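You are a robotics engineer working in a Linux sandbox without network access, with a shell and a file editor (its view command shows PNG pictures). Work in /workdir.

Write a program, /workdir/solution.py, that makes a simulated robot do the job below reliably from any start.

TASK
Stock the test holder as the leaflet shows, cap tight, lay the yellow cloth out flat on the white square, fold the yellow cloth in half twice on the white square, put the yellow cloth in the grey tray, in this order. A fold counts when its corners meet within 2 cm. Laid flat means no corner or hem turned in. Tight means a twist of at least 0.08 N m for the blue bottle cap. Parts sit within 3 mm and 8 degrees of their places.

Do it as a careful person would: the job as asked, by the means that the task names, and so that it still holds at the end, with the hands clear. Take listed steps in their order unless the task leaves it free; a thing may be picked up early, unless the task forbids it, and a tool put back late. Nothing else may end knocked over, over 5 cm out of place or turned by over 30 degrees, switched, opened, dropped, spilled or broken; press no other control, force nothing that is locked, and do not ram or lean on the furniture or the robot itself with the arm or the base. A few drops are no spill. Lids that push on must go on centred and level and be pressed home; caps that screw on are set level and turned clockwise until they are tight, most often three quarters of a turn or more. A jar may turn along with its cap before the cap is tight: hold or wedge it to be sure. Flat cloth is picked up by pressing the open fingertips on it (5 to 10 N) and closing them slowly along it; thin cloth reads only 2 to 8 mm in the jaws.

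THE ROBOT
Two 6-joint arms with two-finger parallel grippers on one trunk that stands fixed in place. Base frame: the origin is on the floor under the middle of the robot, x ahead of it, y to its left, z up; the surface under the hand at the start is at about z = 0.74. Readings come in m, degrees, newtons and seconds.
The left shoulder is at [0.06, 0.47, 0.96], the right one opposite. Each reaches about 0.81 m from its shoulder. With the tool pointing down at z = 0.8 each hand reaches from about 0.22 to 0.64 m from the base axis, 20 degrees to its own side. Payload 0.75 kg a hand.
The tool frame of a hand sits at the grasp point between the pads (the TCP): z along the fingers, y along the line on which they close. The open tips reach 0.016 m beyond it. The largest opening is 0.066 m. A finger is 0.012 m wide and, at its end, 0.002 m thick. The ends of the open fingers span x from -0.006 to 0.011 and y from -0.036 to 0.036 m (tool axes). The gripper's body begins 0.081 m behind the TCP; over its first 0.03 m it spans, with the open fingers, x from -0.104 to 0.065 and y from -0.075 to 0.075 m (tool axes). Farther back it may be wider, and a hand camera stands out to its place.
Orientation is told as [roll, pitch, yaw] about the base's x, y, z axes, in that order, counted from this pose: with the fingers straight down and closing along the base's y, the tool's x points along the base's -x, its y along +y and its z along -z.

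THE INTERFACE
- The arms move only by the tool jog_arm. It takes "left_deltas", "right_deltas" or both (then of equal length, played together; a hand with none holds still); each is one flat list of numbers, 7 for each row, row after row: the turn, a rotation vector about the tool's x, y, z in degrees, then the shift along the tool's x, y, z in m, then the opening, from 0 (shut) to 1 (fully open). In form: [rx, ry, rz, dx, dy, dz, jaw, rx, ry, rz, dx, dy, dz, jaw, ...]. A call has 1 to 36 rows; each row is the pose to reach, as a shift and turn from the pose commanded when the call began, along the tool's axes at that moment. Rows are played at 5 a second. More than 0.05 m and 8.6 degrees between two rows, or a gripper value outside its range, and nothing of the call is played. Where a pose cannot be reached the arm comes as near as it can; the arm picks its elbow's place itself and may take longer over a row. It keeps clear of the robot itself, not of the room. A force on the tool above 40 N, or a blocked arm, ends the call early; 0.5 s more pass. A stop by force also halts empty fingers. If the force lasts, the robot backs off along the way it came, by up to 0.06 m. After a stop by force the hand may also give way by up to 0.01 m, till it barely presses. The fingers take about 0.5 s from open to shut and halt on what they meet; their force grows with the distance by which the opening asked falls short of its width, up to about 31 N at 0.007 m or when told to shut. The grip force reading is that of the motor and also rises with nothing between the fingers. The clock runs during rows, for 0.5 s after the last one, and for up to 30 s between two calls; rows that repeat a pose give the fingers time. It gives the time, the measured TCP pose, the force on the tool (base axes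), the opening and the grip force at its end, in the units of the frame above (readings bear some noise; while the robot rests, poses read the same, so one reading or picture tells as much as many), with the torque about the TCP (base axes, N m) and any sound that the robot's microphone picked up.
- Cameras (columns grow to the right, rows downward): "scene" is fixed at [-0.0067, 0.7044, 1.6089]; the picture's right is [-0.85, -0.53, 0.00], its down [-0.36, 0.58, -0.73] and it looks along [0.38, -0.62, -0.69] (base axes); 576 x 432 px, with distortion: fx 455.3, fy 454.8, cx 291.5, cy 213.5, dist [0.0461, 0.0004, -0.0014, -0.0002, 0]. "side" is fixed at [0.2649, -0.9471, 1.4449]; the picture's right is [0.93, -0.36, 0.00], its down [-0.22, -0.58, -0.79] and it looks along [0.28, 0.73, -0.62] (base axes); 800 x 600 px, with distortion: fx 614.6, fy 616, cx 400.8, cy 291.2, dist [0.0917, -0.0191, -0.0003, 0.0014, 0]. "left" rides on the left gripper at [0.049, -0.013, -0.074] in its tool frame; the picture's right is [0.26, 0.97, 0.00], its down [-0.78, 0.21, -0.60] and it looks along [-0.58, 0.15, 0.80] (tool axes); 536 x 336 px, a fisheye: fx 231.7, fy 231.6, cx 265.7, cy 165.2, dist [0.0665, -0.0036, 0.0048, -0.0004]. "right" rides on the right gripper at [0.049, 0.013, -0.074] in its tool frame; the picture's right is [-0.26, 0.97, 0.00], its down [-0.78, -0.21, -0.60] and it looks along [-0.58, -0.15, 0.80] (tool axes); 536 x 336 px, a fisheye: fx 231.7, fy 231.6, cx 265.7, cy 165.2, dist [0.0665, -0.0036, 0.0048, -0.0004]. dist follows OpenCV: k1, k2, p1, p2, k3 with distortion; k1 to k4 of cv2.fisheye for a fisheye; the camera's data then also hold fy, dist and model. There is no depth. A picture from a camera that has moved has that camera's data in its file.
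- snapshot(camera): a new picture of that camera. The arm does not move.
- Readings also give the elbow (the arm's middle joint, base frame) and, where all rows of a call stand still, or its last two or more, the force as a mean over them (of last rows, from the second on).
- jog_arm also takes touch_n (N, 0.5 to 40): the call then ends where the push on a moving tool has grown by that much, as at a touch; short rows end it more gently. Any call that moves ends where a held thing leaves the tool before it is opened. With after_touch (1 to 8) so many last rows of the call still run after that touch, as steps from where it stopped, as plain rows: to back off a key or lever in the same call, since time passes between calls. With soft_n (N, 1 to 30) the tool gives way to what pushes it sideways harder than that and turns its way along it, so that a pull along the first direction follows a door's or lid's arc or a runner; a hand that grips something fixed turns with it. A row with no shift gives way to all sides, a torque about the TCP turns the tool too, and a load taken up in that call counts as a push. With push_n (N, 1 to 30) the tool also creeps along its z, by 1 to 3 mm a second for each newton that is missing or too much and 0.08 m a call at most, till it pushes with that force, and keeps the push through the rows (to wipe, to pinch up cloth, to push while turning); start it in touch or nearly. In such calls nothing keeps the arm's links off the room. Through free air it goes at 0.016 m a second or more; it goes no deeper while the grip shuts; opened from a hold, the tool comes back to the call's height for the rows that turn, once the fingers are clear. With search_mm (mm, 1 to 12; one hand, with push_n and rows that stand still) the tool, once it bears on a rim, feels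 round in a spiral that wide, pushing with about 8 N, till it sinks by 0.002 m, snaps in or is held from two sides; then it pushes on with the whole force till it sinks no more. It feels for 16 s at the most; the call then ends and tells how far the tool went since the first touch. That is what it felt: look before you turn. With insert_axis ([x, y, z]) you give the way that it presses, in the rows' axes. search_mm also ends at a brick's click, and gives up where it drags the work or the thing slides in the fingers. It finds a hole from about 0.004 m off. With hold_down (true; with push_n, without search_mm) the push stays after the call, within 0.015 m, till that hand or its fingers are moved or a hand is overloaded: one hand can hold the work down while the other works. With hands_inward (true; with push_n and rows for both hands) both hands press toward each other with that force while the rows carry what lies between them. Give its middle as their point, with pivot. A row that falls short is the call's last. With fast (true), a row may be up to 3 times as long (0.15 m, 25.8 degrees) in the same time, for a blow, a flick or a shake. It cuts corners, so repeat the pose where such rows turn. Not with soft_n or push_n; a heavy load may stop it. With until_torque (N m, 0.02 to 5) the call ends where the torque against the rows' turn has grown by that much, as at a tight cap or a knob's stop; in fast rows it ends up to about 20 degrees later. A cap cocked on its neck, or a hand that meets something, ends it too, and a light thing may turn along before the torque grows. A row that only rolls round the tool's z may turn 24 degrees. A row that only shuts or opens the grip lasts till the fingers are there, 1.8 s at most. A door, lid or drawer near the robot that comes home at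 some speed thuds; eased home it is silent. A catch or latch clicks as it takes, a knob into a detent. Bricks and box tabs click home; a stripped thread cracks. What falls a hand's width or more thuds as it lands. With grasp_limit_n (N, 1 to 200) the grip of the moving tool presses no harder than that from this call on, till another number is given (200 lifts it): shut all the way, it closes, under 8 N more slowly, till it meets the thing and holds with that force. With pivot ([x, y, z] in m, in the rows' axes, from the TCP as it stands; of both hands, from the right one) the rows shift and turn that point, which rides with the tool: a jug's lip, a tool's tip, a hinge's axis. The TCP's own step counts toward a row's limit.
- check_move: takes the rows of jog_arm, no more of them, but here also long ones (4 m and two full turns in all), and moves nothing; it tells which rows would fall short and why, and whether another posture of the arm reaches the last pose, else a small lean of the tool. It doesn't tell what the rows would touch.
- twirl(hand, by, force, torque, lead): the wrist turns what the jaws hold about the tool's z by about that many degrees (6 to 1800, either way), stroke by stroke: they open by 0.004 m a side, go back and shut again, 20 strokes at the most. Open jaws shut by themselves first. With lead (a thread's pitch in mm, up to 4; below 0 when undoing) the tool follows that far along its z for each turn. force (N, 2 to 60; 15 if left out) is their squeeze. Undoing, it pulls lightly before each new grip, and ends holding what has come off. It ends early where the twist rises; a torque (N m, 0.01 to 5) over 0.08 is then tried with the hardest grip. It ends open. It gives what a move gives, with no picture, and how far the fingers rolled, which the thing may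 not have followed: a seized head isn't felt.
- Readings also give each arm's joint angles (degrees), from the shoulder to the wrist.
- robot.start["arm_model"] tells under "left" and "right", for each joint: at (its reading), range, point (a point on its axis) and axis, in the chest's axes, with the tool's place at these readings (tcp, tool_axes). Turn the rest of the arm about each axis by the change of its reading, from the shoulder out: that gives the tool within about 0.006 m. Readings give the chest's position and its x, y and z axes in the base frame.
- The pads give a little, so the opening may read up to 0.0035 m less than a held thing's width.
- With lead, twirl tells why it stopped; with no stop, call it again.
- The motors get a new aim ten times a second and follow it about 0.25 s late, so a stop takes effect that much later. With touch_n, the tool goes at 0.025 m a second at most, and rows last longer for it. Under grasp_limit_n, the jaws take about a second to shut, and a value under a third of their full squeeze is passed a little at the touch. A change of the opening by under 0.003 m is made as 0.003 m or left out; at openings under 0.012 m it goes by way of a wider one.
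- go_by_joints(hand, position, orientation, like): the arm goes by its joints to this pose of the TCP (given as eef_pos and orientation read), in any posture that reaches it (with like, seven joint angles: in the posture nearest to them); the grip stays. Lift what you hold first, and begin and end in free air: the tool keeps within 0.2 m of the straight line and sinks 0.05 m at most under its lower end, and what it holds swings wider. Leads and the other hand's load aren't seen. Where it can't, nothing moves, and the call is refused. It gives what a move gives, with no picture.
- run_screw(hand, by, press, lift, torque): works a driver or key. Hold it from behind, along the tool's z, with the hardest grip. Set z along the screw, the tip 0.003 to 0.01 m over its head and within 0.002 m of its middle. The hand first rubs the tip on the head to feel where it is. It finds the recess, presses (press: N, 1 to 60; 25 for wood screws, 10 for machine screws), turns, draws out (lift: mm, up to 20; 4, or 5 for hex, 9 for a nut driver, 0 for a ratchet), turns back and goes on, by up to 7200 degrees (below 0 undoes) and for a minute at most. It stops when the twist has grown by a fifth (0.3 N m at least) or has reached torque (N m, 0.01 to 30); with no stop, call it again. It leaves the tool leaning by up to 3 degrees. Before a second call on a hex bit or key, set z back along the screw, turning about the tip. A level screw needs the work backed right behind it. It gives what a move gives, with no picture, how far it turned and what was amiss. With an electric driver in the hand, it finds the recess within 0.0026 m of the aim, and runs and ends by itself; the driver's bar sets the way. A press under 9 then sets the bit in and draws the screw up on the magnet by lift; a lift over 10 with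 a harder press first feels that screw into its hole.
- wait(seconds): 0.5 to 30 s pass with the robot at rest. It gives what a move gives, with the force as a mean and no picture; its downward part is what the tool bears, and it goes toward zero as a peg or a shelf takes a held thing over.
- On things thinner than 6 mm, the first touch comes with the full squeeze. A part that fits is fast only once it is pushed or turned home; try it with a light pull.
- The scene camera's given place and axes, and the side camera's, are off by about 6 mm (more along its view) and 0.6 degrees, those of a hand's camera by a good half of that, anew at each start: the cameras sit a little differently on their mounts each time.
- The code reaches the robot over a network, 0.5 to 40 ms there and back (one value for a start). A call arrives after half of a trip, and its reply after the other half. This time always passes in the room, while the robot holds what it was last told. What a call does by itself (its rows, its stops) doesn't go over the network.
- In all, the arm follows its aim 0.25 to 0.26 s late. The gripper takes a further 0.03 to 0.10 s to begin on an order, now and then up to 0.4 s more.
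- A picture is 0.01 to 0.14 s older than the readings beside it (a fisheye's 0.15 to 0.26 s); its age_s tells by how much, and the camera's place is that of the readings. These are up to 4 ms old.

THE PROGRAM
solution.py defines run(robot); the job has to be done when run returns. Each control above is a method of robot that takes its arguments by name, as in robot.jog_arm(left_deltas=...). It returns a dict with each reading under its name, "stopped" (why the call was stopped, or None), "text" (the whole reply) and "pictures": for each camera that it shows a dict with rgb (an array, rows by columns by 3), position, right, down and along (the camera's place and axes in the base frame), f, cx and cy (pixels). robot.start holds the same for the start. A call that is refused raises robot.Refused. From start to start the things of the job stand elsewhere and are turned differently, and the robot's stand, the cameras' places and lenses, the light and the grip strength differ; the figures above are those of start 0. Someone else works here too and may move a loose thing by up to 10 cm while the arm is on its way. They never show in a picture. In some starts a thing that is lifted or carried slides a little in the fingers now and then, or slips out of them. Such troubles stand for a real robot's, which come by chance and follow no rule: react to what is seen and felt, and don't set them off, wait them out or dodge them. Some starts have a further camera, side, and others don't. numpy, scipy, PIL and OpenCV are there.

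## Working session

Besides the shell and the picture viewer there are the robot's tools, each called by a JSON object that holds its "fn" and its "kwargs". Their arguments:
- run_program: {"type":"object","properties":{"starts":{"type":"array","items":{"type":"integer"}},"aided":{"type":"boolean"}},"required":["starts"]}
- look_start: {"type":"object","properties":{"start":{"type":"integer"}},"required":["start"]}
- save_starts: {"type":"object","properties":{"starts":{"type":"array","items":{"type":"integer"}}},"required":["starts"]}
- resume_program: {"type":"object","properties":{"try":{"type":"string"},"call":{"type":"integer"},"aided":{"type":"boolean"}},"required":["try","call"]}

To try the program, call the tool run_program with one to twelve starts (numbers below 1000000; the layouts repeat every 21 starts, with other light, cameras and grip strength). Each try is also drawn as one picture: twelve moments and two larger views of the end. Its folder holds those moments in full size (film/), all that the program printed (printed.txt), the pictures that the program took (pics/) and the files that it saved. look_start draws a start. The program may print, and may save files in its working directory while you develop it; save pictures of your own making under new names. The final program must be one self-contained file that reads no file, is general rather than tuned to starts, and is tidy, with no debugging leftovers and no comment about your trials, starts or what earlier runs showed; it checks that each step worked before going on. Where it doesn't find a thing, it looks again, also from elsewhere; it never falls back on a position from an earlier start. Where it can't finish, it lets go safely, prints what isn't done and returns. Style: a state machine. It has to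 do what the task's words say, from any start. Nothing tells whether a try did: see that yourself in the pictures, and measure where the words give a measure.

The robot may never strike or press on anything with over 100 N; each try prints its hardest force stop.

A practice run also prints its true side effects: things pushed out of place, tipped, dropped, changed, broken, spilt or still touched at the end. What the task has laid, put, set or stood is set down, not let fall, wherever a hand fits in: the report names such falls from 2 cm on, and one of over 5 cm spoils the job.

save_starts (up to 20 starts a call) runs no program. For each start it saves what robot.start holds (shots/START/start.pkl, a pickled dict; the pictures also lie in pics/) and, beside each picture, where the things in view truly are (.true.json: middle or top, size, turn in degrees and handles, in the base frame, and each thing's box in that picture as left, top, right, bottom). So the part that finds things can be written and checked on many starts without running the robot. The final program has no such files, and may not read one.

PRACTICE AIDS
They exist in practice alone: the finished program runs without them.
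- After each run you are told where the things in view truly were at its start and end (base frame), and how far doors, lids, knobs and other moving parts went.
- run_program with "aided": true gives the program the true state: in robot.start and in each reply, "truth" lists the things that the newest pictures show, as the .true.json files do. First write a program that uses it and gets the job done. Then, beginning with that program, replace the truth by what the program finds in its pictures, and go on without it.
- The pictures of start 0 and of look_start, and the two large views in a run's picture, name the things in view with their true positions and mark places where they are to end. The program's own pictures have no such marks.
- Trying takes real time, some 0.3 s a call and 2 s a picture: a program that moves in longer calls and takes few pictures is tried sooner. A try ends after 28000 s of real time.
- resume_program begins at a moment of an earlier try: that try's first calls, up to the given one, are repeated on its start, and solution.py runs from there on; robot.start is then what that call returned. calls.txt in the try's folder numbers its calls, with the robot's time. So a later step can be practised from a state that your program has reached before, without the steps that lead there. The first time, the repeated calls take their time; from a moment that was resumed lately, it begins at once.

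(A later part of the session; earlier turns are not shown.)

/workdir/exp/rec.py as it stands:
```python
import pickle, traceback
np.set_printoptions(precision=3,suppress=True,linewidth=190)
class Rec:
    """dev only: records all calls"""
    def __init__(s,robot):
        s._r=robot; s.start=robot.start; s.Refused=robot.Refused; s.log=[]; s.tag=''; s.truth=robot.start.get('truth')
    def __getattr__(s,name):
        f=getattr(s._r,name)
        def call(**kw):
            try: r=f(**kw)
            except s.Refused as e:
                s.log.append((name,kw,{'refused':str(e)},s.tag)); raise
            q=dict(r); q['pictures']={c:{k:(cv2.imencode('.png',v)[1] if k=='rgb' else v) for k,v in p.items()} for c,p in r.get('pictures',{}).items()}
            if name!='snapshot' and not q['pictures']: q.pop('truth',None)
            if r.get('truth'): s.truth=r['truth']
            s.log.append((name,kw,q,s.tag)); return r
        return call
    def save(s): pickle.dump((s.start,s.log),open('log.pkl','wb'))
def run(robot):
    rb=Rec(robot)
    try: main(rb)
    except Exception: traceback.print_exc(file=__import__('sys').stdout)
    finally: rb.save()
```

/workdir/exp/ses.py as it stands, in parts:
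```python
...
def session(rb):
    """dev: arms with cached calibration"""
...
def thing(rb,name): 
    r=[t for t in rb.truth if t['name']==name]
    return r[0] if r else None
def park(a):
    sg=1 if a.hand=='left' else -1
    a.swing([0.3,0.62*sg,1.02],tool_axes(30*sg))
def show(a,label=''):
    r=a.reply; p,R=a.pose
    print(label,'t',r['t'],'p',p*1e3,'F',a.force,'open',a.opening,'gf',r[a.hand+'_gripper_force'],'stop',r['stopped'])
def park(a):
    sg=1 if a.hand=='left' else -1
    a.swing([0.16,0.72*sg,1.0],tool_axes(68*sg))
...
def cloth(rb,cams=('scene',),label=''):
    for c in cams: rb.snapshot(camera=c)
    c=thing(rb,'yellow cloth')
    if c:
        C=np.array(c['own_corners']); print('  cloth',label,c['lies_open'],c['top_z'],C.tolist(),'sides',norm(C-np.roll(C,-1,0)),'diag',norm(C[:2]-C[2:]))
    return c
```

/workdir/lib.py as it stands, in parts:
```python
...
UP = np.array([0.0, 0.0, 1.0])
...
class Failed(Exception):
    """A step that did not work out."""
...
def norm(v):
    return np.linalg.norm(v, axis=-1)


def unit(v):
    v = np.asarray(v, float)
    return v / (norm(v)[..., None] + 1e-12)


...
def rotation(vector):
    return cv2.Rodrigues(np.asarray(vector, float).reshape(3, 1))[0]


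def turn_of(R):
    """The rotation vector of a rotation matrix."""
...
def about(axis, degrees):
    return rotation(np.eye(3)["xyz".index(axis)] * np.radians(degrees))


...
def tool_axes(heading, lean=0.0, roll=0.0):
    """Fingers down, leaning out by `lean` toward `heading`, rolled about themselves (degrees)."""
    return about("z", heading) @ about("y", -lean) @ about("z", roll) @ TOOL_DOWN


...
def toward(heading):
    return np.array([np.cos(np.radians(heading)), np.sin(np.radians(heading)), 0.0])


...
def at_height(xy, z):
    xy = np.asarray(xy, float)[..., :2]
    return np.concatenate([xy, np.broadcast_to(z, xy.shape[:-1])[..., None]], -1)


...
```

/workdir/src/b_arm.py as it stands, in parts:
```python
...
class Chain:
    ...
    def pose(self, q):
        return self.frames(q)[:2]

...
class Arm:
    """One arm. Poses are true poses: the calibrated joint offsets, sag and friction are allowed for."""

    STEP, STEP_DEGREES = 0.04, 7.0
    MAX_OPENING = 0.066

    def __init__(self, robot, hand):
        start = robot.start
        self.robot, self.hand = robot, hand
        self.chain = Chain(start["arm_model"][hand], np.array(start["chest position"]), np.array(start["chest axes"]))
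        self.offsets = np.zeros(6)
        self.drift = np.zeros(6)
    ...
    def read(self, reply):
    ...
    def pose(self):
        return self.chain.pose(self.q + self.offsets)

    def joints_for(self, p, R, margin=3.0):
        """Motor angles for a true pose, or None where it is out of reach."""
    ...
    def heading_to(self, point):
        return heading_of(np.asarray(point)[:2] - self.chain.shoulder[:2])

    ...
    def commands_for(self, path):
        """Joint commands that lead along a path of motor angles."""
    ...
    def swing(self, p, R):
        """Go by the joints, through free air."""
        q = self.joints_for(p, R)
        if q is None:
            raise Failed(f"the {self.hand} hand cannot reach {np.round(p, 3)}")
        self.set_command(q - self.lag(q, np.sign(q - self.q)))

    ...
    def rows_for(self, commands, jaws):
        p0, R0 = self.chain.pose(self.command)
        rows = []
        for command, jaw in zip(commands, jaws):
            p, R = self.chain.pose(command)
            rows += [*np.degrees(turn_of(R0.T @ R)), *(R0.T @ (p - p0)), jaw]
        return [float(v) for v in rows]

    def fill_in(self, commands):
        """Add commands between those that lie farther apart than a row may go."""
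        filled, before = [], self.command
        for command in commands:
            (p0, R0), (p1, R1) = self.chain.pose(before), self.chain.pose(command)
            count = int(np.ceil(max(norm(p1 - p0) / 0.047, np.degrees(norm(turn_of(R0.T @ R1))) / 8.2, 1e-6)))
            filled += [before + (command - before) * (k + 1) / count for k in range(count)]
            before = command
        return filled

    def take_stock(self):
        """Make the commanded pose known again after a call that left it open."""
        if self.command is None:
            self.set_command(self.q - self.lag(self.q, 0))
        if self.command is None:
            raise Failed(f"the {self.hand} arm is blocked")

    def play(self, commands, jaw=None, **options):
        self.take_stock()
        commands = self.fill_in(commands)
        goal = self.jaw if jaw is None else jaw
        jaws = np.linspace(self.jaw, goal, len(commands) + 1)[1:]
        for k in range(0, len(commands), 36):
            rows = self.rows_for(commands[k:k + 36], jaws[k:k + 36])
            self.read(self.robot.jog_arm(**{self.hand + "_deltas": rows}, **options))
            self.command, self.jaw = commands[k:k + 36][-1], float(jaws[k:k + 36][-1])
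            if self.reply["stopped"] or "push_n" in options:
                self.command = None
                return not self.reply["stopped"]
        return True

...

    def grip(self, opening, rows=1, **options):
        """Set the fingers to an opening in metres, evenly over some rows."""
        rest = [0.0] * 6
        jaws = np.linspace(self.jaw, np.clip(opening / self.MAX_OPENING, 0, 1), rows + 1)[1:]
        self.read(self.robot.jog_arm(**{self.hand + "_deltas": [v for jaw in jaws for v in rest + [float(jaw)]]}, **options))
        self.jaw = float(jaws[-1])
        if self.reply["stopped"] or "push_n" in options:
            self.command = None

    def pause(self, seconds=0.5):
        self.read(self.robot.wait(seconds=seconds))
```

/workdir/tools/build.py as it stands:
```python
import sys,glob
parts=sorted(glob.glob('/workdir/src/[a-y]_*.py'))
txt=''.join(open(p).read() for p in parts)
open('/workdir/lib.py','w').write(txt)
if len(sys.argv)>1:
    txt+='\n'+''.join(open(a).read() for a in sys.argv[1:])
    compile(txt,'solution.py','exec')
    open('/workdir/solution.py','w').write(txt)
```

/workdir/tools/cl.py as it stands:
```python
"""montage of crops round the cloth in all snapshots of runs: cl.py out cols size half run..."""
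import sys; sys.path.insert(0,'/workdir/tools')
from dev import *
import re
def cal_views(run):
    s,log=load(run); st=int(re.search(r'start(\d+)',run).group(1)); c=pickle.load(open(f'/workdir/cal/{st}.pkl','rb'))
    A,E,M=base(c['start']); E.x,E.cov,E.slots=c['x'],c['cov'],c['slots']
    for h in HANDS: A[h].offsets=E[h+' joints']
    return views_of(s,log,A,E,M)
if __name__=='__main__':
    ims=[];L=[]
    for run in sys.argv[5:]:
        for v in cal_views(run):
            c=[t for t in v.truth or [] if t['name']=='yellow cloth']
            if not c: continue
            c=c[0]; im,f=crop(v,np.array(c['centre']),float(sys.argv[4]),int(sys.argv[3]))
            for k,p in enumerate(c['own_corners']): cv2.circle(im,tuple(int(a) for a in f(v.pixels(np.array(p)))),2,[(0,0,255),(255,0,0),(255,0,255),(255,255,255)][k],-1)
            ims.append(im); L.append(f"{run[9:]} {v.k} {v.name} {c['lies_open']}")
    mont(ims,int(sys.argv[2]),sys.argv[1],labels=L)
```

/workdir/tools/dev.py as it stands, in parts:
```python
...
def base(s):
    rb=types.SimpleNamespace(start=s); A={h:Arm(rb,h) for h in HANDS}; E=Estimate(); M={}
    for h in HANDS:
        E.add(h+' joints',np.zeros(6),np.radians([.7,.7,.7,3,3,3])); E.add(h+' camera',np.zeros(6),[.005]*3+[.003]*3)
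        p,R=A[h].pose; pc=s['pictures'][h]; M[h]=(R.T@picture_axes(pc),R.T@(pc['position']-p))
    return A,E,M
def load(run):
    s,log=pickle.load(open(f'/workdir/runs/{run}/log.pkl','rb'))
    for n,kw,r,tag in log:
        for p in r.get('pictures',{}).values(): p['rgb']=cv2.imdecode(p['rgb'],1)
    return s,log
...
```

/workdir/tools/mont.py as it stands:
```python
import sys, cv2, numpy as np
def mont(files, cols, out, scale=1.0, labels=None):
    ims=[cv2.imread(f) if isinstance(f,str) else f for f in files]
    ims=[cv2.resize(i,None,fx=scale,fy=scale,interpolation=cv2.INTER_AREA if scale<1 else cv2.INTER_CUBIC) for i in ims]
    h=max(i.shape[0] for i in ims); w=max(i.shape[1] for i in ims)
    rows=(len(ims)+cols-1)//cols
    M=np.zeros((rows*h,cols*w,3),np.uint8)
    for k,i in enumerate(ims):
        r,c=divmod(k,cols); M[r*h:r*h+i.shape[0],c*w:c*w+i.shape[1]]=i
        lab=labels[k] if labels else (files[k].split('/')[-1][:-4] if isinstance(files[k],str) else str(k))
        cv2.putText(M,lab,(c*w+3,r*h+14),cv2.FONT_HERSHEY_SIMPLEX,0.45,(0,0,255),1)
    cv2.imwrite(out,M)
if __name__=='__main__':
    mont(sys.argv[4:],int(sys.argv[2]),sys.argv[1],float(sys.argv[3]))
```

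View /workdir/view/a.png

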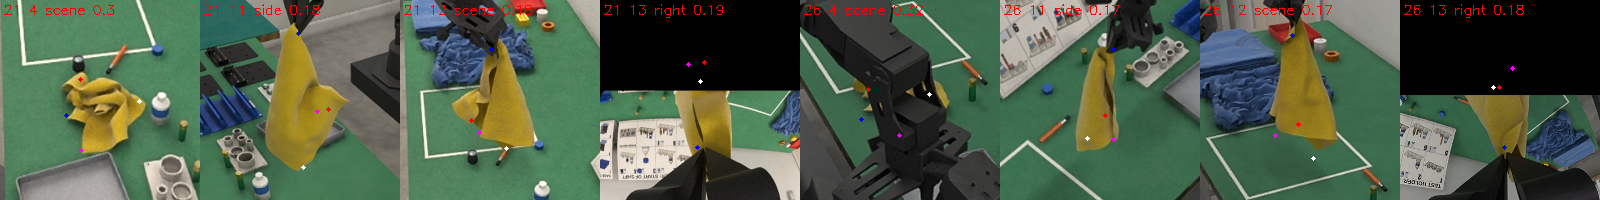

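```bash
cd /workdir && python3 - <<'E'
s=open('src/b_arm.py').read()
a=s.index("    def fill_in(self, commands):"); b=s.index("    def take_stock(self):")
s=s[:a]+s[b:]
a=s.index("    def play(self, commands, jaw=None, **options):"); b=s.index("    def grip(self, opening")
s=s[:a]+'''    def rows_needed(self, poses, step, start=None):
        """How many rows each straight line through some poses takes."""
        poses = [start or self.pose] + list(poses)
        return [int(np.ceil(max(norm(p1 - p0) / step, np.degrees(norm(turn_of(R1 @ R0.T))) / self.STEP_DEGREES, 1e-6)))
                for (p0, R0), (p1, R1) in zip(poses, poses[1:])]

    def path_through(self, poses, counts=None, start=None):
        """Motor angles along straight lines through true poses, or None where one is out of reach."""
        path, (p0, R0) = [], start or self.pose
        for (p1, R1), count in zip(poses, self.rows_needed(poses, self.STEP, start) if counts is None else counts):
            turn = turn_of(R1 @ R0.T)
            for s in np.arange(1, count + 1) / count:
                path.append(self.joints_for(p0 + (p1 - p0) * s, rotation(turn * s) @ R0, margin=0.5))
            p0, R0 = p1, R1
        if any(q is None for q in path) or np.abs(np.diff([path[0]] + path, axis=0)).max() > 0.6:
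            return None
        return path

    def move(self, poses, **options):
        return move({self: poses}, **options)

'''+s[b:]
s=s.rstrip('\n')+'''


def play(commands, opening=None, **options):
    """Run joint commands of one arm, or of both side by side; tells whether nothing stopped them."""
    arms = list(commands)
    given = np.array([[arm.command] + commands[arm] for arm in arms]).swapaxes(0, 1)
    rows = []
    for before, after in zip(given, given[1:]):
        count = max(arm.rows_needed([arm.chain.pose(b)], 0.047, arm.chain.pose(a))[0] for arm, a, b in zip(arms, before, after))
        rows += [before + (after - before) * (k + 1) / count for k in range(count)]
    jaws = [np.linspace(arm.jaw, arm.jaw if opening is None else min(opening / arm.MAX_OPENING, 1), len(rows) + 1)[1:] for arm in arms]
    for k in range(0, len(rows), 36):
        part = np.array(rows[k:k + 36])
        reply = arms[0].robot.jog_arm(**{arm.hand + "_deltas": arm.rows_for(part[:, n], jaws[n][k:k + 36])
                                         for n, arm in enumerate(arms)}, **options)
        for n, arm in enumerate(arms):
            arm.read(reply)
            arm.jaw = float(jaws[n][k:k + 36][-1])
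            arm.command = None if reply["stopped"] or "push_n" in options else part[-1, n]
        if reply["stopped"]:
            return False
    return True


def move(ways, step=Arm.STEP, rest=0, **options):
    """Lead one hand, or both side by side, along straight lines through true poses."""
    for arm in ways:
        arm.take_stock()
    counts = np.max([arm.rows_needed(poses, step) for arm, poses in ways.items()], axis=0)
    commands = {}
    for arm, poses in ways.items():
        path = arm.path_through(poses, counts)
        if path is None:
            raise Failed(f"the {arm.hand} hand has no straight way to {np.round(poses[-1][0], 3)}")
        commands[arm] = arm.commands_for(path + path[-1:] * rest)
    return play(commands, **options)

'''
s=s.replace("STEP, STEP_DEGREES = 0.04, 7.0","STEP, STEP_DEGREES = 0.04, 7.5")
open('src/b_arm.py','w').write(s)
E
cat >> exp/ses.py <<'E'
def pinch(a,P,R,opening=0.045,push=6,over=True):
    if over: a.grip(opening); a.swing(at_height(P,0.87),R)
    a.move([(at_height(P,0.80),R)]); a.move([(at_height(P,0.762),R)],step=0.02)
    a.grip(opening,rows=3,push_n=push)
    a.grip(0.0,rows=7,push_n=push); show(a,'pinch')
def top_view(rb,a,X,z=1.0):
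    X=np.array(X); hd=a.heading_to(X); a.grip(0.066)
    for back in (0.0,0.03,0.06,0.1,0.14):
        for ln in (0,10,20):
            R=tool_axes(hd,ln,0); p=at_height(X+toward(hd)*(0.02-back-0.0045*ln),z)
            if a.joints_for(p,R) is not None:
                a.swing(p,R); a.pause(0.5); return cloth(rb,(a.hand,))
E
cat > exp/e2.py <<'E'
def main(rb):
    st,A,E,M=session(rb); sq=np.array(thing(rb,'white square')['top'])
    for a in A.values(): park(a)
    L,Rr=A['left'],A['right']
    c=cloth(rb,('side',)); X=np.array(c['centre']); a=Rr
    W=np.array([0.41,0.03,0.74])
    R=tool_axes(a.heading_to(X),8); pinch(a,X,R,0.066)
    R2=tool_axes(a.heading_to(X),25)
    a.move([(at_height(X,0.98),R),(at_height(W,0.98),R2),(at_height(W,0.775),R2)],step=0.03); a.grip(0.066); a.move([(at_height(W,0.88),R2)])
    c=top_view(rb,a,W); X=np.array(c['centre']); C=np.array(c['own_corners'])
    P={L:C[0],Rr:C[1]}; P={a:p+unit(at_height(X-p,0))*0.012 for a,p in P.items()}
    park(Rr)
    pinch(L,P[L],tool_axes(-60,30))
    L.move([(at_height(P[L]+[0,0.04,0],0.80),tool_axes(-75,45))],step=0.02)
    c=cloth(rb,('side',)); X=np.array(c['centre']); C=np.array(c['own_corners']); p=C[1]+unit(at_height(X-C[1],0))*0.012
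    pinch(Rr,p,tool_axes(75,35))
    RL,RR=tool_axes(-60,50),tool_axes(60,50)
    y=sq[1]
    move({L:[(np.array([0.42,y+0.07,1.05]),RL)],Rr:[(np.array([0.42,y-0.07,1.05]),RR)]},step=0.025); cloth(rb,('side','scene'))
    for w in (0.09,0.10,0.11,0.115,0.12,0.125):
        move({L:[(np.array([0.42,y+w,1.05]),RL)],Rr:[(np.array([0.42,y-w,1.05]),RR)]},step=0.01,rest=2); show(L,w); show(Rr,w)
        if w in (0.11,0.125): cloth(rb,('side',))
    w=0.115; x=sq[0]
    def both(x,z,ln,hd=60): return {L:(np.array([x,y+w,z]),tool_axes(-hd,ln)),Rr:(np.array([x,y-w,z]),tool_axes(hd,ln))}
    way=[both(x+0.13,1.02,60,45),both(x+0.11,0.97,60,45),both(x-0.10,0.775,45),both(x-0.115,0.76,45)]
    move({a:[p[a] for p in way] for a in (L,Rr)},step=0.02); cloth(rb,('side',))
    for a in (L,Rr): a.grip(0.04,rows=3)
    move({a:[(a.pose[0]-a.pose[1][:,2]*0.05,a.pose[1]),(a.pose[0]-a.pose[1][:,2]*0.05+UP*0.1,a.pose[1])] for a in (L,Rr)},step=0.02)
    park(Rr); top_view(rb,L,sq); park(L); cloth(rb,('side','scene'))
E
python3 tools/build.py exp/rec.py exp/ses.py exp/e2.py
```

```text
(no output)
```

{"fn": "run_program", "kwargs": {"starts": [21,26], "aided": true}}

```text
start 21: the program ran to its end; ended at 36 s after 22 calls; force stops 0; side effects: none; picture: runs/009_start21/film.png
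truly, at the start (base frame, m): cleaner bottle middle [0.593, -0.317, 0.776], turned -40.0 degrees; black loupe middle [0.453, -0.145, 0.755], turned -119.0 degrees; orange brush middle [0.541, -0.136, 0.745], turned 144.0 degrees; green test cell middle [0.695, -0.495, 0.765], turned -111.0 degrees; green test cell middle [0.622, -0.463, 0.765], turned 171.0 degrees; green test cell middle [0.623, -0.372, 0.765], turned 175.0 degrees; blue bottle cap middle [0.637, -0.125, 0.747], turned -19.0 degrees; yellow cloth middle [0.479, -0.274, 0.762], its own corners [[0.45, -0.192, 0.741], [0.409, -0.285, 0.741], [0.429, -0.374, 0.742], [0.56, -0.272, 0.741]], 30% lying open; white square top [0.485, 0.04, 0.74], turned -90.0 degrees; grey tray top [0.406, -0.491, 0.743], turned -81.0 degrees; grey tray middle [0.406, -0.491, 0.751], turned -81.0 degrees; silver power switch middle [0.355, -0.636, 0.757], turned -90.0 degrees; green safe speaker middle [0.397, -0.636, 0.756], turned -90.0 degrees; silver power switch middle [0.355, -0.672, 0.757], turned -90.0 degrees; green safe speaker middle [0.397, -0.672, 0.756], turned -90.0 degrees; white parts board middle [0.375, -0.69, 0.747], turned -90.0 degrees
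truly, at the end (base frame, m): cleaner bottle middle [0.593, -0.317, 0.776], turned -40.0 degrees; black loupe middle [0.453, -0.145, 0.755], turned -119.0 degrees; orange brush middle [0.541, -0.136, 0.745], turned 144.0 degrees; green test cell middle [0.695, -0.495, 0.765], turned -111.0 degrees; green test cell middle [0.622, -0.463, 0.765], turned 171.0 degrees; green test cell middle [0.623, -0.372, 0.765], turned 175.0 degrees; blue bottle cap middle [0.637, -0.125, 0.747], turned -19.0 degrees; yellow cloth middle [0.414, 0.025, 0.761], its own corners [[0.393, 0.097, 0.741], [0.378, -0.028, 0.741], [0.352, -0.04, 0.748], [0.478, 0.048, 0.741]], 23% lying open; white square top [0.485, 0.04, 0.74], turned -90.0 degrees; grey tray top [0.406, -0.491, 0.743], turned -81.0 degrees; silver power switch middle [0.355, -0.708, 0.757], turned -90.0 degrees; silver power switch middle [0.355, -0.744, 0.757], turned -90.0 degrees; silver power switch middle [0.355, -0.672, 0.757], turned -90.0 degrees; silver power switch middle [0.355, -0.636, 0.757], turned -90.0 degrees; blue t-shirt middle [0.555, 0.368, 0.757], its own corners (two of the hem, then the upper outer ends) [[0.399, 0.189, 0.767], [0.652, 0.311, 0.796], [0.694, 0.361, 0.799], [0.354, 0.491, 0.744]], the middle of its top edge [0.637, 0.487, 0.757], 30% lying open; white parts board middle [0.375, -0.69, 0.747], turned -90.0 degrees

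start 26: the program ran to its end; ended at 71 s after 46 calls; force stops 0; side effects: wj wipe is still touched; picture: runs/009_start26/film.png
truly, at the start (base frame, m): cleaner bottle middle [0.637, -0.376, 0.776], turned -72.0 degrees; black loupe middle [0.616, -0.499, 0.755], turned 135.0 degrees; orange brush middle [0.564, -0.127, 0.745], turned -179.0 degrees; green test cell middle [0.54, -0.357, 0.765], turned 7.0 degrees; green test cell middle [0.657, -0.323, 0.765], turned 22.0 degrees; green test cell middle [0.514, -0.209, 0.765], turned 102.0 degrees; blue bottle cap middle [0.66, -0.197, 0.747], turned -155.0 degrees; yellow cloth middle [0.39, -0.141, 0.76], its own corners [[0.358, -0.048, 0.741], [0.304, -0.153, 0.748], [0.351, -0.224, 0.741], [0.462, -0.125, 0.741]], 32% lying open; white square top [0.435, 0.09, 0.74], turned -90.0 degrees; grey tray top [0.355, -0.458, 0.743], turned -93.0 degrees; grey tray middle [0.355, -0.458, 0.751], turned -93.0 degrees; silver power switch middle [0.305, -0.586, 0.757], turned -90.0 degrees; green safe speaker middle [0.347, -0.586, 0.756], turned -90.0 degrees; silver power switch middle [0.305, -0.622, 0.757], turned -90.0 degrees; green safe speaker middle [0.347, -0.622, 0.756], turned -90.0 degrees; white parts board middle [0.325, -0.64, 0.747], turned -90.0 degrees
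truly, at the end (base frame, m): cleaner bottle middle [0.637, -0.376, 0.776], turned -72.0 degrees; black loupe middle [0.616, -0.499, 0.755], turned 135.0 degrees; orange brush middle [0.564, -0.127, 0.745], turned -179.0 degrees; green test cell middle [0.54, -0.357, 0.765], turned 7.0 degrees; green test cell middle [0.657, -0.323, 0.765], turned 22.0 degrees; green test cell middle [0.514, -0.209, 0.765], turned 102.0 degrees; blue bottle cap middle [0.66, -0.197, 0.747], turned -155.0 degrees; yellow cloth middle [0.43, 0.194, 0.982], its own corners [[0.403, 0.259, 1.003], [0.383, 0.154, 0.9], [0.44, 0.199, 0.856], [0.429, 0.229, 0.945]], 17% lying open; white square top [0.435, 0.09, 0.74], turned -90.0 degrees; grey tray top [0.355, -0.458, 0.743], turned -93.0 degrees; blue t-shirt middle [0.505, 0.417, 0.757], its own corners (two of the hem, then the upper outer ends) [[0.35, 0.239, 0.767], [0.602, 0.361, 0.796], [0.644, 0.41, 0.799], [0.304, 0.541, 0.744]], the middle of its top edge [0.587, 0.537, 0.757], 30% lying open
```

```bash
cd /workdir && cat runs/009_start*/out.txt | cut -c1-300; python3 tools/cl.py view/a.png 6 260 0.2 009_start21 009_start26
```

```text
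  cloth  0.3 0.798 [[0.45, -0.192, 0.741], [0.409, -0.285, 0.741], [0.429, -0.374, 0.742], [0.56, -0.272, 0.741]] sides [0.102 0.091 0.166 0.136] diag [0.183 0.152]
pinch t 15.9 p [ 479.713 -269.302  761.894] F [-2.13  1.49  8.8 ] open 0.0031 gf 32.5 stop None
  cloth  0.23 0.803 [[0.393, 0.097, 0.741], [0.378, -0.028, 0.741], [0.352, -0.04, 0.748], [0.478, 0.048, 0.741]] sides [0.126 0.029 0.154 0.098] diag [0.143 0.126]
Traceback (most recent call last):
  File "solution.py", line 590, in run
    try: main(rb)
         ~~~~^^^^
  File "solution.py", line 651, in main
    pinch(L,P[L],tool_axes(-60,30))
    ~~~~~^^^^^^^^^^^^^^^^^^^^^^^^^^
  File "solution.py", line 629, in pinch
    a.move([(at_height(P,0.80),R)]); a.move([(at_height(P,0.762),R)],step=0.02)
                                     ~~~~~~^^^^^^^^^^^^^^^^^^^^^^^^^^^^^^^^^^^^
  File "solution.py", line 327, in move
    return move({self: poses}, **options)
  File "solution.py", line 373, in move
    raise Failed(f"the {arm.hand} hand has no straight way to {np.round(poses[-1][0], 3)}")
<run_path>.Failed: the left hand has no straight way to [0.396 0.085 0.762]
  cloth  0.32 0.804 [[0.358, -0.048, 0.741], [0.304, -0.153, 0.748], [0.351, -0.224, 0.741], [0.462, -0.125, 0.741]] sides [0.118 0.085 0.149 0.129] diag [0.176 0.161]
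pinch t 17.7 p [ 399.216 -139.697  759.612] F [-1.5  -3.07  8.67] open 0.004 gf 32.8 stop None
  cloth  0.23 0.792 [[0.404, 0.098, 0.748], [0.365, 0.009, 0.742], [0.401, -0.005, 0.753], [0.438, 0.049, 0.748]] sides [0.097 0.04  0.066 0.06 ] diag [0.103 0.083]
pinch t 47.2 p [412.459  78.263 760.613] F [-5.02  4.49  8.81] open 0.0037 gf 5.6 stop None
  cloth  0.3 0.821 [[0.407, 0.175, 0.757], [0.367, 0.006, 0.745], [0.409, 0.0, 0.741], [0.431, 0.065, 0.748]] sides [0.174 0.043 0.069 0.113] diag [0.176 0.087]
pinch t 59.2 p [382.802  22.128 759.077] F [-4.55 -6.56  7.23] open 0.0 gf 25.6 stop None
  cloth  0.17 1.069 [[0.402, 0.204, 1.001], [0.38, 0.099, 0.9], [0.433, 0.148, 0.855], [0.428, 0.174, 0.944]] sides [0.147 0.085 0.093 0.069] diag [0.159 0.099]
0.09 t 64.7 p [ 419.379  179.371 1048.358] F [ 5.46 -3.98  0.55] open 0.0019 gf 32.5 stop None
0.09 t 64.7 p [ 419.211    0.065 1049.061] F [5.57 8.19 1.09] open 0.0 gf 25.6 stop None
0.1 t 66.1 p [ 419.374  189.602 1048.567] F [ 5.52 -4.11  0.61] open 0.0019 gf 33.4 stop None
0.1 t 66.1 p [ 419.248   -9.993 1049.484] F [5.61 7.82 0.98] open 0.0 gf 25.7 stop None
0.11 t 67.4 p [ 419.352  199.01  1048.705] F [ 5.47 -3.78  0.74] open 0.0019 gf 32.8 stop None
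0.11 t 67.4 p [ 419.121  -19.299 1048.811] F [5.19 7.09 0.91] open 0.0 gf 26.0 stop None
  cloth  0.17 1.07 [[0.403, 0.243, 1.002], [0.383, 0.138, 0.9], [0.44, 0.18, 0.855], [0.429, 0.213, 0.944]] sides [0.148 0.084 0.096 0.07 ] diag [0.164 0.098]
0.115 t 68.6 p [ 419.353  204.611 1048.157] F [ 5.77 -3.94  0.52] open 0.0019 gf 33.6 stop None
0.115 t 68.6 p [ 419.118  -25.508 1049.566] F [5.57 7.36 0.83] open 0.0 gf 26.0 stop None
0.12 t 69.8 p [ 419.189  209.3   1048.2  ] F [ 5.24 -3.56  0.4 ] open 0.0019 gf 33.2 stop None
0.12 t 69.8 p [ 419.572  -29.499 1049.138] F [5.6  7.38 1.04] open 0.0 gf 25.9 stop None
0.125 t 70.9 p [ 419.281  215.154 1049.245] F [ 5.69 -3.71  0.75] open 0.0019 gf 33.1 stop None
0.125 t 70.9 p [ 419.148  -34.048 1048.89 ] F [5.84 6.73 0.78] open 0.0 gf 26.0 stop None
  cloth  0.17 1.071 [[0.403, 0.259, 1.003], [0.383, 0.154, 0.9], [0.439, 0.199, 0.856], [0.429, 0.229, 0.945]] sides [0.148 0.084 0.094 0.07 ] diag [0.163 0.099]
Traceback (most recent call last):
  File "solution.py", line 590, in run
    try: main(rb)
         ~~~~^^^^
  File "solution.py", line 664, in main
    move({a:[p[a] for p in way] for a in (L,Rr)},step=0.02); cloth(rb,('side',))
    ~~~~^^^^^^^^^^^^^^^^^^^^^^^^^^^^^^^^^^^^^^^^^^^^^^^^^^^
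  File "solution.py", line 373, in move
    raise Failed(f"the {arm.hand} hand has no straight way to {np.round(poses[-1][0], 3)}")
<run_path>.Failed: the left hand has no straight way to [0.32  0.205 0.76 ]
```

View /workdir/view/a.png

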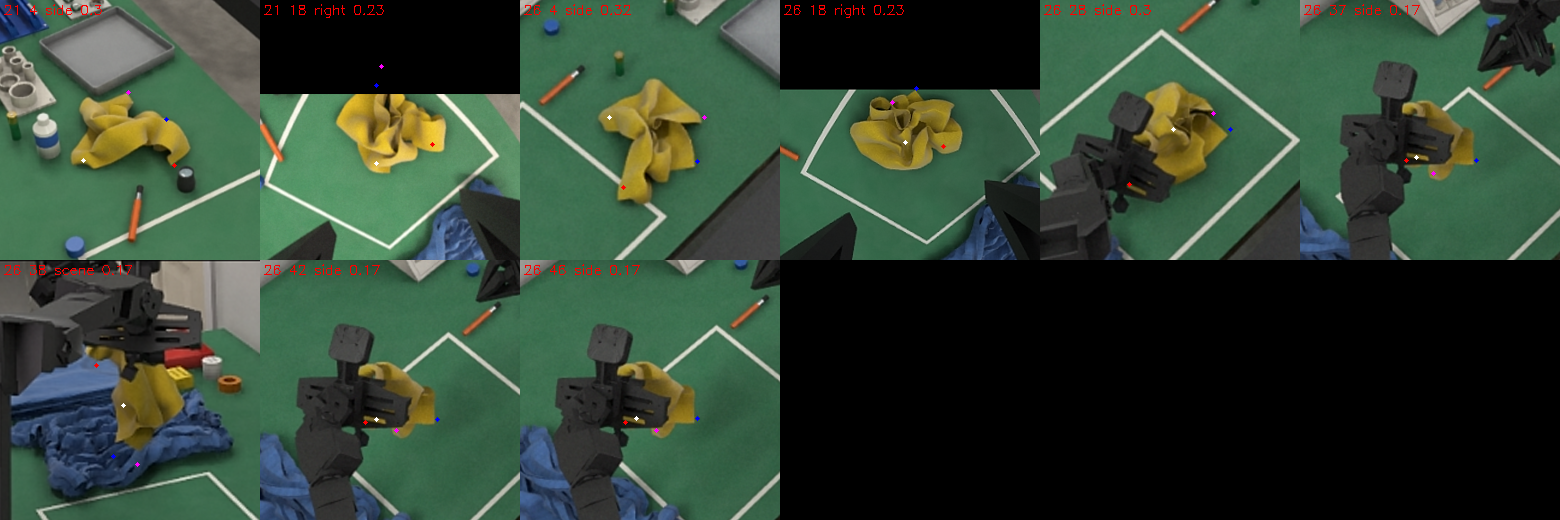

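```bash
cd /workdir && cat > /tmp/v.py <<'E'
import sys; sys.path.insert(0,'/workdir/tools')
from dev import *
c=pickle.load(open('cal/21.pkl','rb')); A,E,M=base(c['start']); a=A['right']
print(np.degrees(a.chain.limits).T)
print('d   ',*[f'{d:8.2f}' for d in np.arange(.25,.83,.05)])
for z in (0.757,0.8,0.9,1.0,1.1,1.2):
    row=[]
    for d in np.arange(.25,.83,.05):
        ok=[l for l in range(-40,110,2) if a.joints_for(at_height(a.chain.shoulder+toward(40)*d,z),tool_axes(40,l)) is not None]
        row.append(f'{ok[0]:4d}{ok[-1]:4d}' if ok else '    -   ')
    print(f'{z:4.2f}',*row)
E
python3 /tmp/v.py
```

```text
[[-175. -104.    2. -175. -105. -175.]
 [ 175.   70.  178.  175.  126.  175.]]
d        0.25     0.30     0.35     0.40     0.45     0.50     0.55     0.60     0.65     0.70     0.75     0.80
0.76  -40   8  -40  12  -40  16  -40  18  -38  22  -24  26  -10  32    4  36   18  42   38  48     -        -   
0.80  -40  16  -40  18  -40  20  -40  24  -40  26  -28  30  -12  34    2  38   16  44   32  50     -        -   
0.90  -40  40  -40  36  -40  36  -40  36  -38  38  -26  40  -10  44    4  46   18  50   34  56   50  62     -   
1.00  -40  62  -40  56  -40  52  -34  50  -26  50  -16  52    0  54   14  56   26  60   40  64   56  70     -   
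1.10  -30  78  -28  72  -22  68  -18  64  -10  64    2  64   14  64   28  66   40  70   52  74   70  80     -   
1.20   -6  90   -4  84   -2  80    2  78   10  76   22  76   34  76   44  78   56  80   68  84   88  92     -   
```

```bash
cd /workdir && cat >> exp/ses.py <<'E'
def easy(a,p,roll=0,least=0,turn=0):
    p=np.array(p,float); hd=a.heading_to(p)+turn
    for ln in range(0,80,2):
        if a.joints_for(p,tool_axes(hd,ln,roll)) is not None:
            for l2 in range(max(ln+6,least),ln-1,-2):
                if a.joints_for(p,tool_axes(hd,l2,roll)) is not None: return p,tool_axes(hd,l2 if ln or least else 0,roll)
    raise Failed(f'no reach {p}')
def pinch(a,P,roll=0,opening=0.045,push=6,least=0,turn=0):
    R=easy(a,at_height(P,0.757),roll,least,turn)[1]
    a.grip(opening); a.swing(at_height(P,0.85),R)
    a.move([(at_height(P,0.785),R)]); a.move([(at_height(P,0.762),R)],step=0.02)
    a.grip(opening,rows=3,push_n=push)
    a.grip(0.0,rows=6,push_n=push); show(a,'pinch')
def let_go(a):
    a.grip(0.04,rows=2); p,R=a.pose; a.move([(p+UP*0.03,R),(p+UP*0.1,R)],step=0.02)
def top_view(rb,a,X,z=0.98):
    X=np.array(X); hd=a.heading_to(X); a.grip(0.066)
    for back in (0.0,0.03,0.06,0.1,0.14):
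        for ln in (20,30,40):
            R=tool_axes(hd,ln,0); cam=R@[0.049,0,-0.074]; d=R@about('y',-20)@unit([-0.58,0,0.8])
            p=X-d*(z-0.74+cam[2])/-d[2]-cam; p=at_height(p-toward(hd)*back,z)
            if a.joints_for(p,R) is not None:
                a.swing(p,R); a.pause(0.5); return cloth(rb,(a.hand,))
E
cat > exp/e2.py <<'E'
def main(rb):
    st,A,E,M=session(rb); sq=np.array(thing(rb,'white square')['top'])
    for a in A.values(): park(a)
    L,Rr=A['left'],A['right']
    c=cloth(rb,('side',)); a=Rr; k=1
    y0=min(sq[1],0.08)
    for it in range(3):
        X=np.array(c['centre']); C=np.array(c['own_corners']); P=C[k]+unit(at_height(X-C[k],0))*0.01
        pinch(a,P,opening=0.04)
        S=np.array([0.40,y0+0.1,0]); T=np.array([0.37,y0-0.22,0])
        a.move([easy(a,at_height(X,0.98)),easy(a,at_height(X,1.12)),easy(a,at_height(S+[0,-0.04,0],1.12))],step=0.035)
        a.move([easy(a,at_height(S,1.06)),easy(a,at_height(S*.25+T*.75,0.80)),easy(a,at_height(T,0.77))],step=0.025)
        let_go(a)
        c=top_view(rb,a,(S+T)/2+UP*0.74); C=np.array(c['own_corners']); k=int(np.argmax(C[:,1]))
        park(a); cloth(rb,('side',))
E
sed -i 's/d=R@about(.y.,-20)@unit(\[-0.58,0,0.8\])/d=R@unit([-0.2,0,0.98])/' exp/ses.py
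python3 tools/build.py exp/rec.py exp/ses.py exp/e2.py
```

```text
(no output)
```

{"fn": "run_program", "kwargs": {"starts": [21,26,37], "aided": true}}

```text
start 21: the program ran to its end; ended at 97 s after 55 calls; force stops 0; side effects: none; picture: runs/010_start21/film.png
truly, at the start (base frame, m): cleaner bottle middle [0.593, -0.317, 0.776], turned -40.0 degrees; black loupe middle [0.453, -0.145, 0.755], turned -119.0 degrees; orange brush middle [0.541, -0.136, 0.745], turned 144.0 degrees; green test cell middle [0.695, -0.495, 0.765], turned -111.0 degrees; green test cell middle [0.622, -0.463, 0.765], turned 171.0 degrees; green test cell middle [0.623, -0.372, 0.765], turned 175.0 degrees; blue bottle cap middle [0.637, -0.125, 0.747], turned -19.0 degrees; yellow cloth middle [0.479, -0.274, 0.762], its own corners [[0.45, -0.192, 0.741], [0.409, -0.285, 0.741], [0.429, -0.374, 0.742], [0.56, -0.272, 0.741]], 30% lying open; white square top [0.485, 0.04, 0.74], turned -90.0 degrees; grey tray top [0.406, -0.491, 0.743], turned -81.0 degrees; grey tray middle [0.406, -0.491, 0.751], turned -81.0 degrees; silver power switch middle [0.355, -0.636, 0.757], turned -90.0 degrees; green safe speaker middle [0.397, -0.636, 0.756], turned -90.0 degrees; silver power switch middle [0.355, -0.672, 0.757], turned -90.0 degrees; green safe speaker middle [0.397, -0.672, 0.756], turned -90.0 degrees; white parts board middle [0.375, -0.69, 0.747], turned -90.0 degrees
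truly, at the end (base frame, m): cleaner bottle middle [0.593, -0.317, 0.776], turned -40.0 degrees; black loupe middle [0.453, -0.145, 0.755], turned -119.0 degrees; orange brush middle [0.541, -0.136, 0.745], turned 144.0 degrees; green test cell middle [0.695, -0.495, 0.765], turned -111.0 degrees; green test cell middle [0.622, -0.463, 0.765], turned 171.0 degrees; green test cell middle [0.623, -0.372, 0.765], turned 175.0 degrees; blue bottle cap middle [0.637, -0.125, 0.747], turned -19.0 degrees; yellow cloth middle [0.391, -0.021, 0.749], its own corners [[0.373, 0.033, 0.741], [0.373, -0.174, 0.741], [0.375, -0.031, 0.741], [0.454, 0.129, 0.741]], 54% lying open; white square top [0.485, 0.04, 0.74], turned -90.0 degrees; grey tray top [0.406, -0.491, 0.743], turned -81.0 degrees; silver power switch middle [0.355, -0.708, 0.757], turned -90.0 degrees; silver power switch middle [0.355, -0.744, 0.757], turned -90.0 degrees; silver power switch middle [0.355, -0.672, 0.757], turned -90.0 degrees; silver power switch middle [0.355, -0.636, 0.757], turned -90.0 degrees; white parts board middle [0.375, -0.69, 0.747], turned -90.0 degrees; green safe speaker middle [0.397, -0.708, 0.756], turned -90.0 degrees

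start 26: the program ran to its end; ended at 100 s after 55 calls; force stops 0; side effects: none; picture: runs/010_start26/film.png
truly, at the start (base frame, m): cleaner bottle middle [0.637, -0.376, 0.776], turned -72.0 degrees; black loupe middle [0.616, -0.499, 0.755], turned 135.0 degrees; orange brush middle [0.564, -0.127, 0.745], turned -179.0 degrees; green test cell middle [0.54, -0.357, 0.765], turned 7.0 degrees; green test cell middle [0.657, -0.323, 0.765], turned 22.0 degrees; green test cell middle [0.514, -0.209, 0.765], turned 102.0 degrees; blue bottle cap middle [0.66, -0.197, 0.747], turned -155.0 degrees; yellow cloth middle [0.39, -0.141, 0.76], its own corners [[0.358, -0.048, 0.741], [0.304, -0.153, 0.748], [0.351, -0.224, 0.741], [0.462, -0.125, 0.741]], 32% lying open; white square top [0.435, 0.09, 0.74], turned -90.0 degrees; grey tray top [0.355, -0.458, 0.743], turned -93.0 degrees; grey tray middle [0.355, -0.458, 0.751], turned -93.0 degrees; silver power switch middle [0.305, -0.586, 0.757], turned -90.0 degrees; green safe speaker middle [0.347, -0.586, 0.756], turned -90.0 degrees; silver power switch middle [0.305, -0.622, 0.757], turned -90.0 degrees; green safe speaker middle [0.347, -0.622, 0.756], turned -90.0 degrees; white parts board middle [0.325, -0.64, 0.747], turned -90.0 degrees
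truly, at the end (base frame, m): cleaner bottle middle [0.637, -0.376, 0.776], turned -72.0 degrees; black loupe middle [0.616, -0.499, 0.755], turned 135.0 degrees; orange brush middle [0.564, -0.127, 0.745], turned -179.0 degrees; green test cell middle [0.54, -0.357, 0.765], turned 7.0 degrees; green test cell middle [0.657, -0.323, 0.765], turned 22.0 degrees; green test cell middle [0.514, -0.209, 0.765], turned 102.0 degrees; blue bottle cap middle [0.66, -0.197, 0.747], turned -155.0 degrees; yellow cloth middle [0.362, -0.002, 0.748], its own corners [[0.39, 0.133, 0.75], [0.323, 0.026, 0.749], [0.325, -0.153, 0.77], [0.428, 0.038, 0.741]], 44% lying open; white square top [0.435, 0.09, 0.74], turned -90.0 degrees; grey tray top [0.355, -0.458, 0.743], turned -93.0 degrees; silver power switch middle [0.305, -0.694, 0.757], turned -90.0 degrees; silver power switch middle [0.305, -0.658, 0.757], turned -90.0 degrees; silver power switch middle [0.305, -0.622, 0.757], turned -90.0 degrees; green safe speaker middle [0.347, -0.694, 0.756], turned -90.0 degrees; silver power switch middle [0.305, -0.586, 0.757], turned -90.0 degrees; green safe speaker middle [0.347, -0.658, 0.756], turned -90.0 degrees

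start 37: the program ran to its end; ended at 97 s after 55 calls; force stops 0; side effects: none; picture: runs/010_start37/film.png
truly, at the start (base frame, m): cleaner bottle middle [0.605, 0.042, 0.776], turned -97.0 degrees; black loupe middle [0.566, -0.04, 0.755], turned -123.0 degrees; orange brush middle [0.526, -0.176, 0.745], turned -163.0 degrees; green test cell middle [0.636, -0.341, 0.765], turned 168.0 degrees; green test cell middle [0.668, -0.265, 0.765], turned 13.0 degrees; green test cell middle [0.605, -0.249, 0.765], turned -104.0 degrees; blue bottle cap middle [0.612, -0.21, 0.747], turned -96.0 degrees; yellow cloth middle [0.423, -0.118, 0.757], its own corners [[0.381, -0.038, 0.741], [0.351, -0.106, 0.741], [0.357, -0.192, 0.742], [0.519, -0.118, 0.741]], 34% lying open; white square top [0.435, 0.14, 0.74], turned -90.0 degrees; grey tray top [0.366, -0.378, 0.743], turned -86.0 degrees; grey tray middle [0.366, -0.378, 0.751], turned -86.0 degrees; green safe speaker middle [0.347, -0.536, 0.756], turned -90.0 degrees; silver power switch middle [0.305, -0.536, 0.757], turned -90.0 degrees; green safe speaker middle [0.347, -0.572, 0.756], turned -90.0 degrees; silver power switch middle [0.305, -0.572, 0.757], turned -90.0 degrees; white parts board middle [0.325, -0.59, 0.747], turned -90.0 degrees
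truly, at the end (base frame, m): cleaner bottle middle [0.605, 0.042, 0.776], turned -97.0 degrees; black loupe middle [0.566, -0.04, 0.755], turned -123.0 degrees; orange brush middle [0.526, -0.176, 0.745], turned -163.0 degrees; green test cell middle [0.636, -0.341, 0.765], turned 168.0 degrees; green test cell middle [0.668, -0.265, 0.765], turned 13.0 degrees; green test cell middle [0.605, -0.249, 0.765], turned -104.0 degrees; blue bottle cap middle [0.612, -0.21, 0.747], turned -96.0 degrees; yellow cloth middle [0.386, -0.017, 0.748], its own corners [[0.437, 0.118, 0.744], [0.368, 0.034, 0.742], [0.328, -0.172, 0.766], [0.301, 0.058, 0.748]], 51% lying open; white square top [0.435, 0.14, 0.74], turned -90.0 degrees; grey tray top [0.366, -0.378, 0.743], turned -86.0 degrees; silver power switch middle [0.305, -0.644, 0.757], turned -90.0 degrees; silver power switch middle [0.305, -0.608, 0.757], turned -90.0 degrees; green safe speaker middle [0.347, -0.644, 0.756], turned -90.0 degrees; silver power switch middle [0.305, -0.572, 0.757], turned -90.0 degrees; green safe speaker middle [0.347, -0.608, 0.756], turned -90.0 degrees; white parts board middle [0.325, -0.59, 0.747], turned -90.0 degrees
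```

```bash
cd /workdir && cat runs/010_start*/out.txt | cut -c1-200 | grep -v '^  *[~^]'; python3 tools/cl.py view/a.png 7 240 0.2 010_start21 010_start26 010_start37
```

```text
  cloth  0.3 0.798 [[0.45, -0.192, 0.741], [0.409, -0.285, 0.741], [0.429, -0.374, 0.742], [0.56, -0.272, 0.741]] sides [0.102 0.091 0.166 0.136] diag [0.183 0.152]
pinch t 20.9 p [ 420.818 -286.869  757.568] F [ 0.6  -0.32  9.14] open 0.0015 gf 9.1 stop None
  cloth  0.54 0.774 [[0.373, 0.033, 0.741], [0.381, -0.184, 0.741], [0.375, -0.031, 0.741], [0.452, 0.13, 0.741]] sides [0.217 0.153 0.178 0.125] diag [0.064 0.322]
  cloth  0.54 0.774 [[0.373, 0.033, 0.741], [0.381, -0.184, 0.741], [0.375, -0.031, 0.741], [0.452, 0.13, 0.741]] sides [0.217 0.153 0.178 0.125] diag [0.064 0.322]
pinch t 50.1 p [455.148 128.103 758.783] F [ -6.41 -11.56   5.54] open 0.0 gf 25.3 stop None
  cloth  0.54 0.773 [[0.373, 0.033, 0.741], [0.372, -0.174, 0.741], [0.375, -0.031, 0.741], [0.454, 0.129, 0.741]] sides [0.207 0.143 0.178 0.126] diag [0.064 0.314]
  cloth  0.54 0.773 [[0.373, 0.033, 0.741], [0.372, -0.174, 0.741], [0.375, -0.031, 0.741], [0.454, 0.129, 0.741]] sides [0.207 0.143 0.178 0.126] diag [0.064 0.314]
pinch t 78.3 p [455.724 126.987 758.999] F [ -5.09 -10.05   5.46] open 0.0 gf 26.0 stop None
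  cloth  0.54 0.773 [[0.373, 0.033, 0.741], [0.373, -0.174, 0.741], [0.375, -0.031, 0.741], [0.454, 0.129, 0.741]] sides [0.207 0.143 0.178 0.126] diag [0.064 0.314]
  cloth  0.54 0.773 [[0.373, 0.033, 0.741], [0.373, -0.174, 0.741], [0.375, -0.031, 0.741], [0.454, 0.129, 0.741]] sides [0.207 0.143 0.178 0.126] diag [0.064 0.314]
  cloth  0.32 0.804 [[0.358, -0.048, 0.741], [0.304, -0.153, 0.748], [0.351, -0.224, 0.741], [0.462, -0.125, 0.741]] sides [0.118 0.085 0.149 0.129] diag [0.176 0.161]
pinch t 16.2 p [ 317.339 -150.471  756.757] F [-1.76 -5.37  8.32] open 0.0 gf 25.5 stop None
  cloth  0.28 0.796 [[0.335, -0.082, 0.741], [0.304, -0.149, 0.746], [0.35, -0.22, 0.741], [0.462, -0.125, 0.741]] sides [0.074 0.085 0.147 0.134] diag [0.139 0.16 ]
  cloth  0.28 0.796 [[0.335, -0.082, 0.741], [0.304, -0.149, 0.746], [0.35, -0.22, 0.741], [0.462, -0.125, 0.741]] sides [0.074 0.085 0.147 0.134] diag [0.139 0.16 ]
pinch t 45.0 p [345.647 -88.037 757.458] F [-2.99 -4.39  7.93] open 0.0015 gf 33.2 stop None
  cloth  0.4 0.78 [[0.34, -0.153, 0.78], [0.346, 0.06, 0.74], [0.418, 0.151, 0.741], [0.332, 0.041, 0.741]] sides [0.217 0.116 0.14  0.198] diag [0.316 0.024]
  cloth  0.4 0.78 [[0.34, -0.153, 0.78], [0.346, 0.06, 0.74], [0.418, 0.151, 0.741], [0.332, 0.041, 0.741]] sides [0.217 0.116 0.14  0.198] diag [0.316 0.024]
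pinch t 80.6 p [427.404 158.362 757.287] F [ -6.09 -10.28   6.52] open 0.0 gf 30.4 stop None
  cloth  0.44 0.773 [[0.39, 0.133, 0.75], [0.323, 0.026, 0.749], [0.325, -0.153, 0.77], [0.428, 0.038, 0.741]] sides [0.126 0.18  0.219 0.103] diag [0.294 0.106]
  cloth  0.44 0.773 [[0.39, 0.133, 0.75], [0.323, 0.026, 0.749], [0.325, -0.153, 0.77], [0.428, 0.038, 0.741]] sides [0.126 0.18  0.219 0.103] diag [0.294 0.106]
  cloth  0.34 0.797 [[0.381, -0.038, 0.741], [0.351, -0.106, 0.741], [0.357, -0.192, 0.742], [0.519, -0.118, 0.741]] sides [0.074 0.086 0.178 0.16 ] diag [0.156 0.168]
pinch t 15.7 p [ 366.368 -108.929  758.88 ] F [-2.83 -4.81  7.99] open 0.0 gf 16.7 stop None
  cloth  0.32 0.797 [[0.357, -0.05, 0.742], [0.341, -0.122, 0.741], [0.356, -0.193, 0.742], [0.519, -0.118, 0.741]] sides [0.074 0.073 0.179 0.176] diag [0.143 0.178]
  cloth  0.32 0.797 [[0.357, -0.05, 0.742], [0.341, -0.122, 0.741], [0.356, -0.193, 0.742], [0.519, -0.118, 0.741]] sides [0.074 0.073 0.179 0.176] diag [0.143 0.178]
pinch t 45.6 p [367.007 -58.861 758.425] F [-0.33 -0.71  8.27] open 0.0012 gf 15.2 stop None
  cloth  0.42 0.771 [[0.353, -0.157, 0.762], [0.333, 0.072, 0.741], [0.427, 0.142, 0.755], [0.388, 0.057, 0.754]] sides [0.231 0.118 0.094 0.217] diag [0.308 0.058]
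  cloth  0.42 0.771 [[0.353, -0.157, 0.762], [0.333, 0.072, 0.741], [0.427, 0.142, 0.755], [0.388, 0.057, 0.754]] sides [0.231 0.118 0.094 0.217] diag [0.308 0.058]
pinch t 77.5 p [434.59  147.178 760.457] F [ -6.7  -12.54   7.64] open 0.0017 gf 21.4 stop None
  cloth  0.51 0.774 [[0.437, 0.118, 0.744], [0.368, 0.034, 0.742], [0.328, -0.172, 0.766], [0.301, 0.058, 0.748]] sides [0.109 0.211 0.232 0.149] diag [0.311 0.071]
  cloth  0.51 0.774 [[0.437, 0.118, 0.744], [0.368, 0.034, 0.742], [0.328, -0.172, 0.766], [0.301, 0.058, 0.748]] sides [0.109 0.211 0.232 0.149] diag [0.311 0.071]
```

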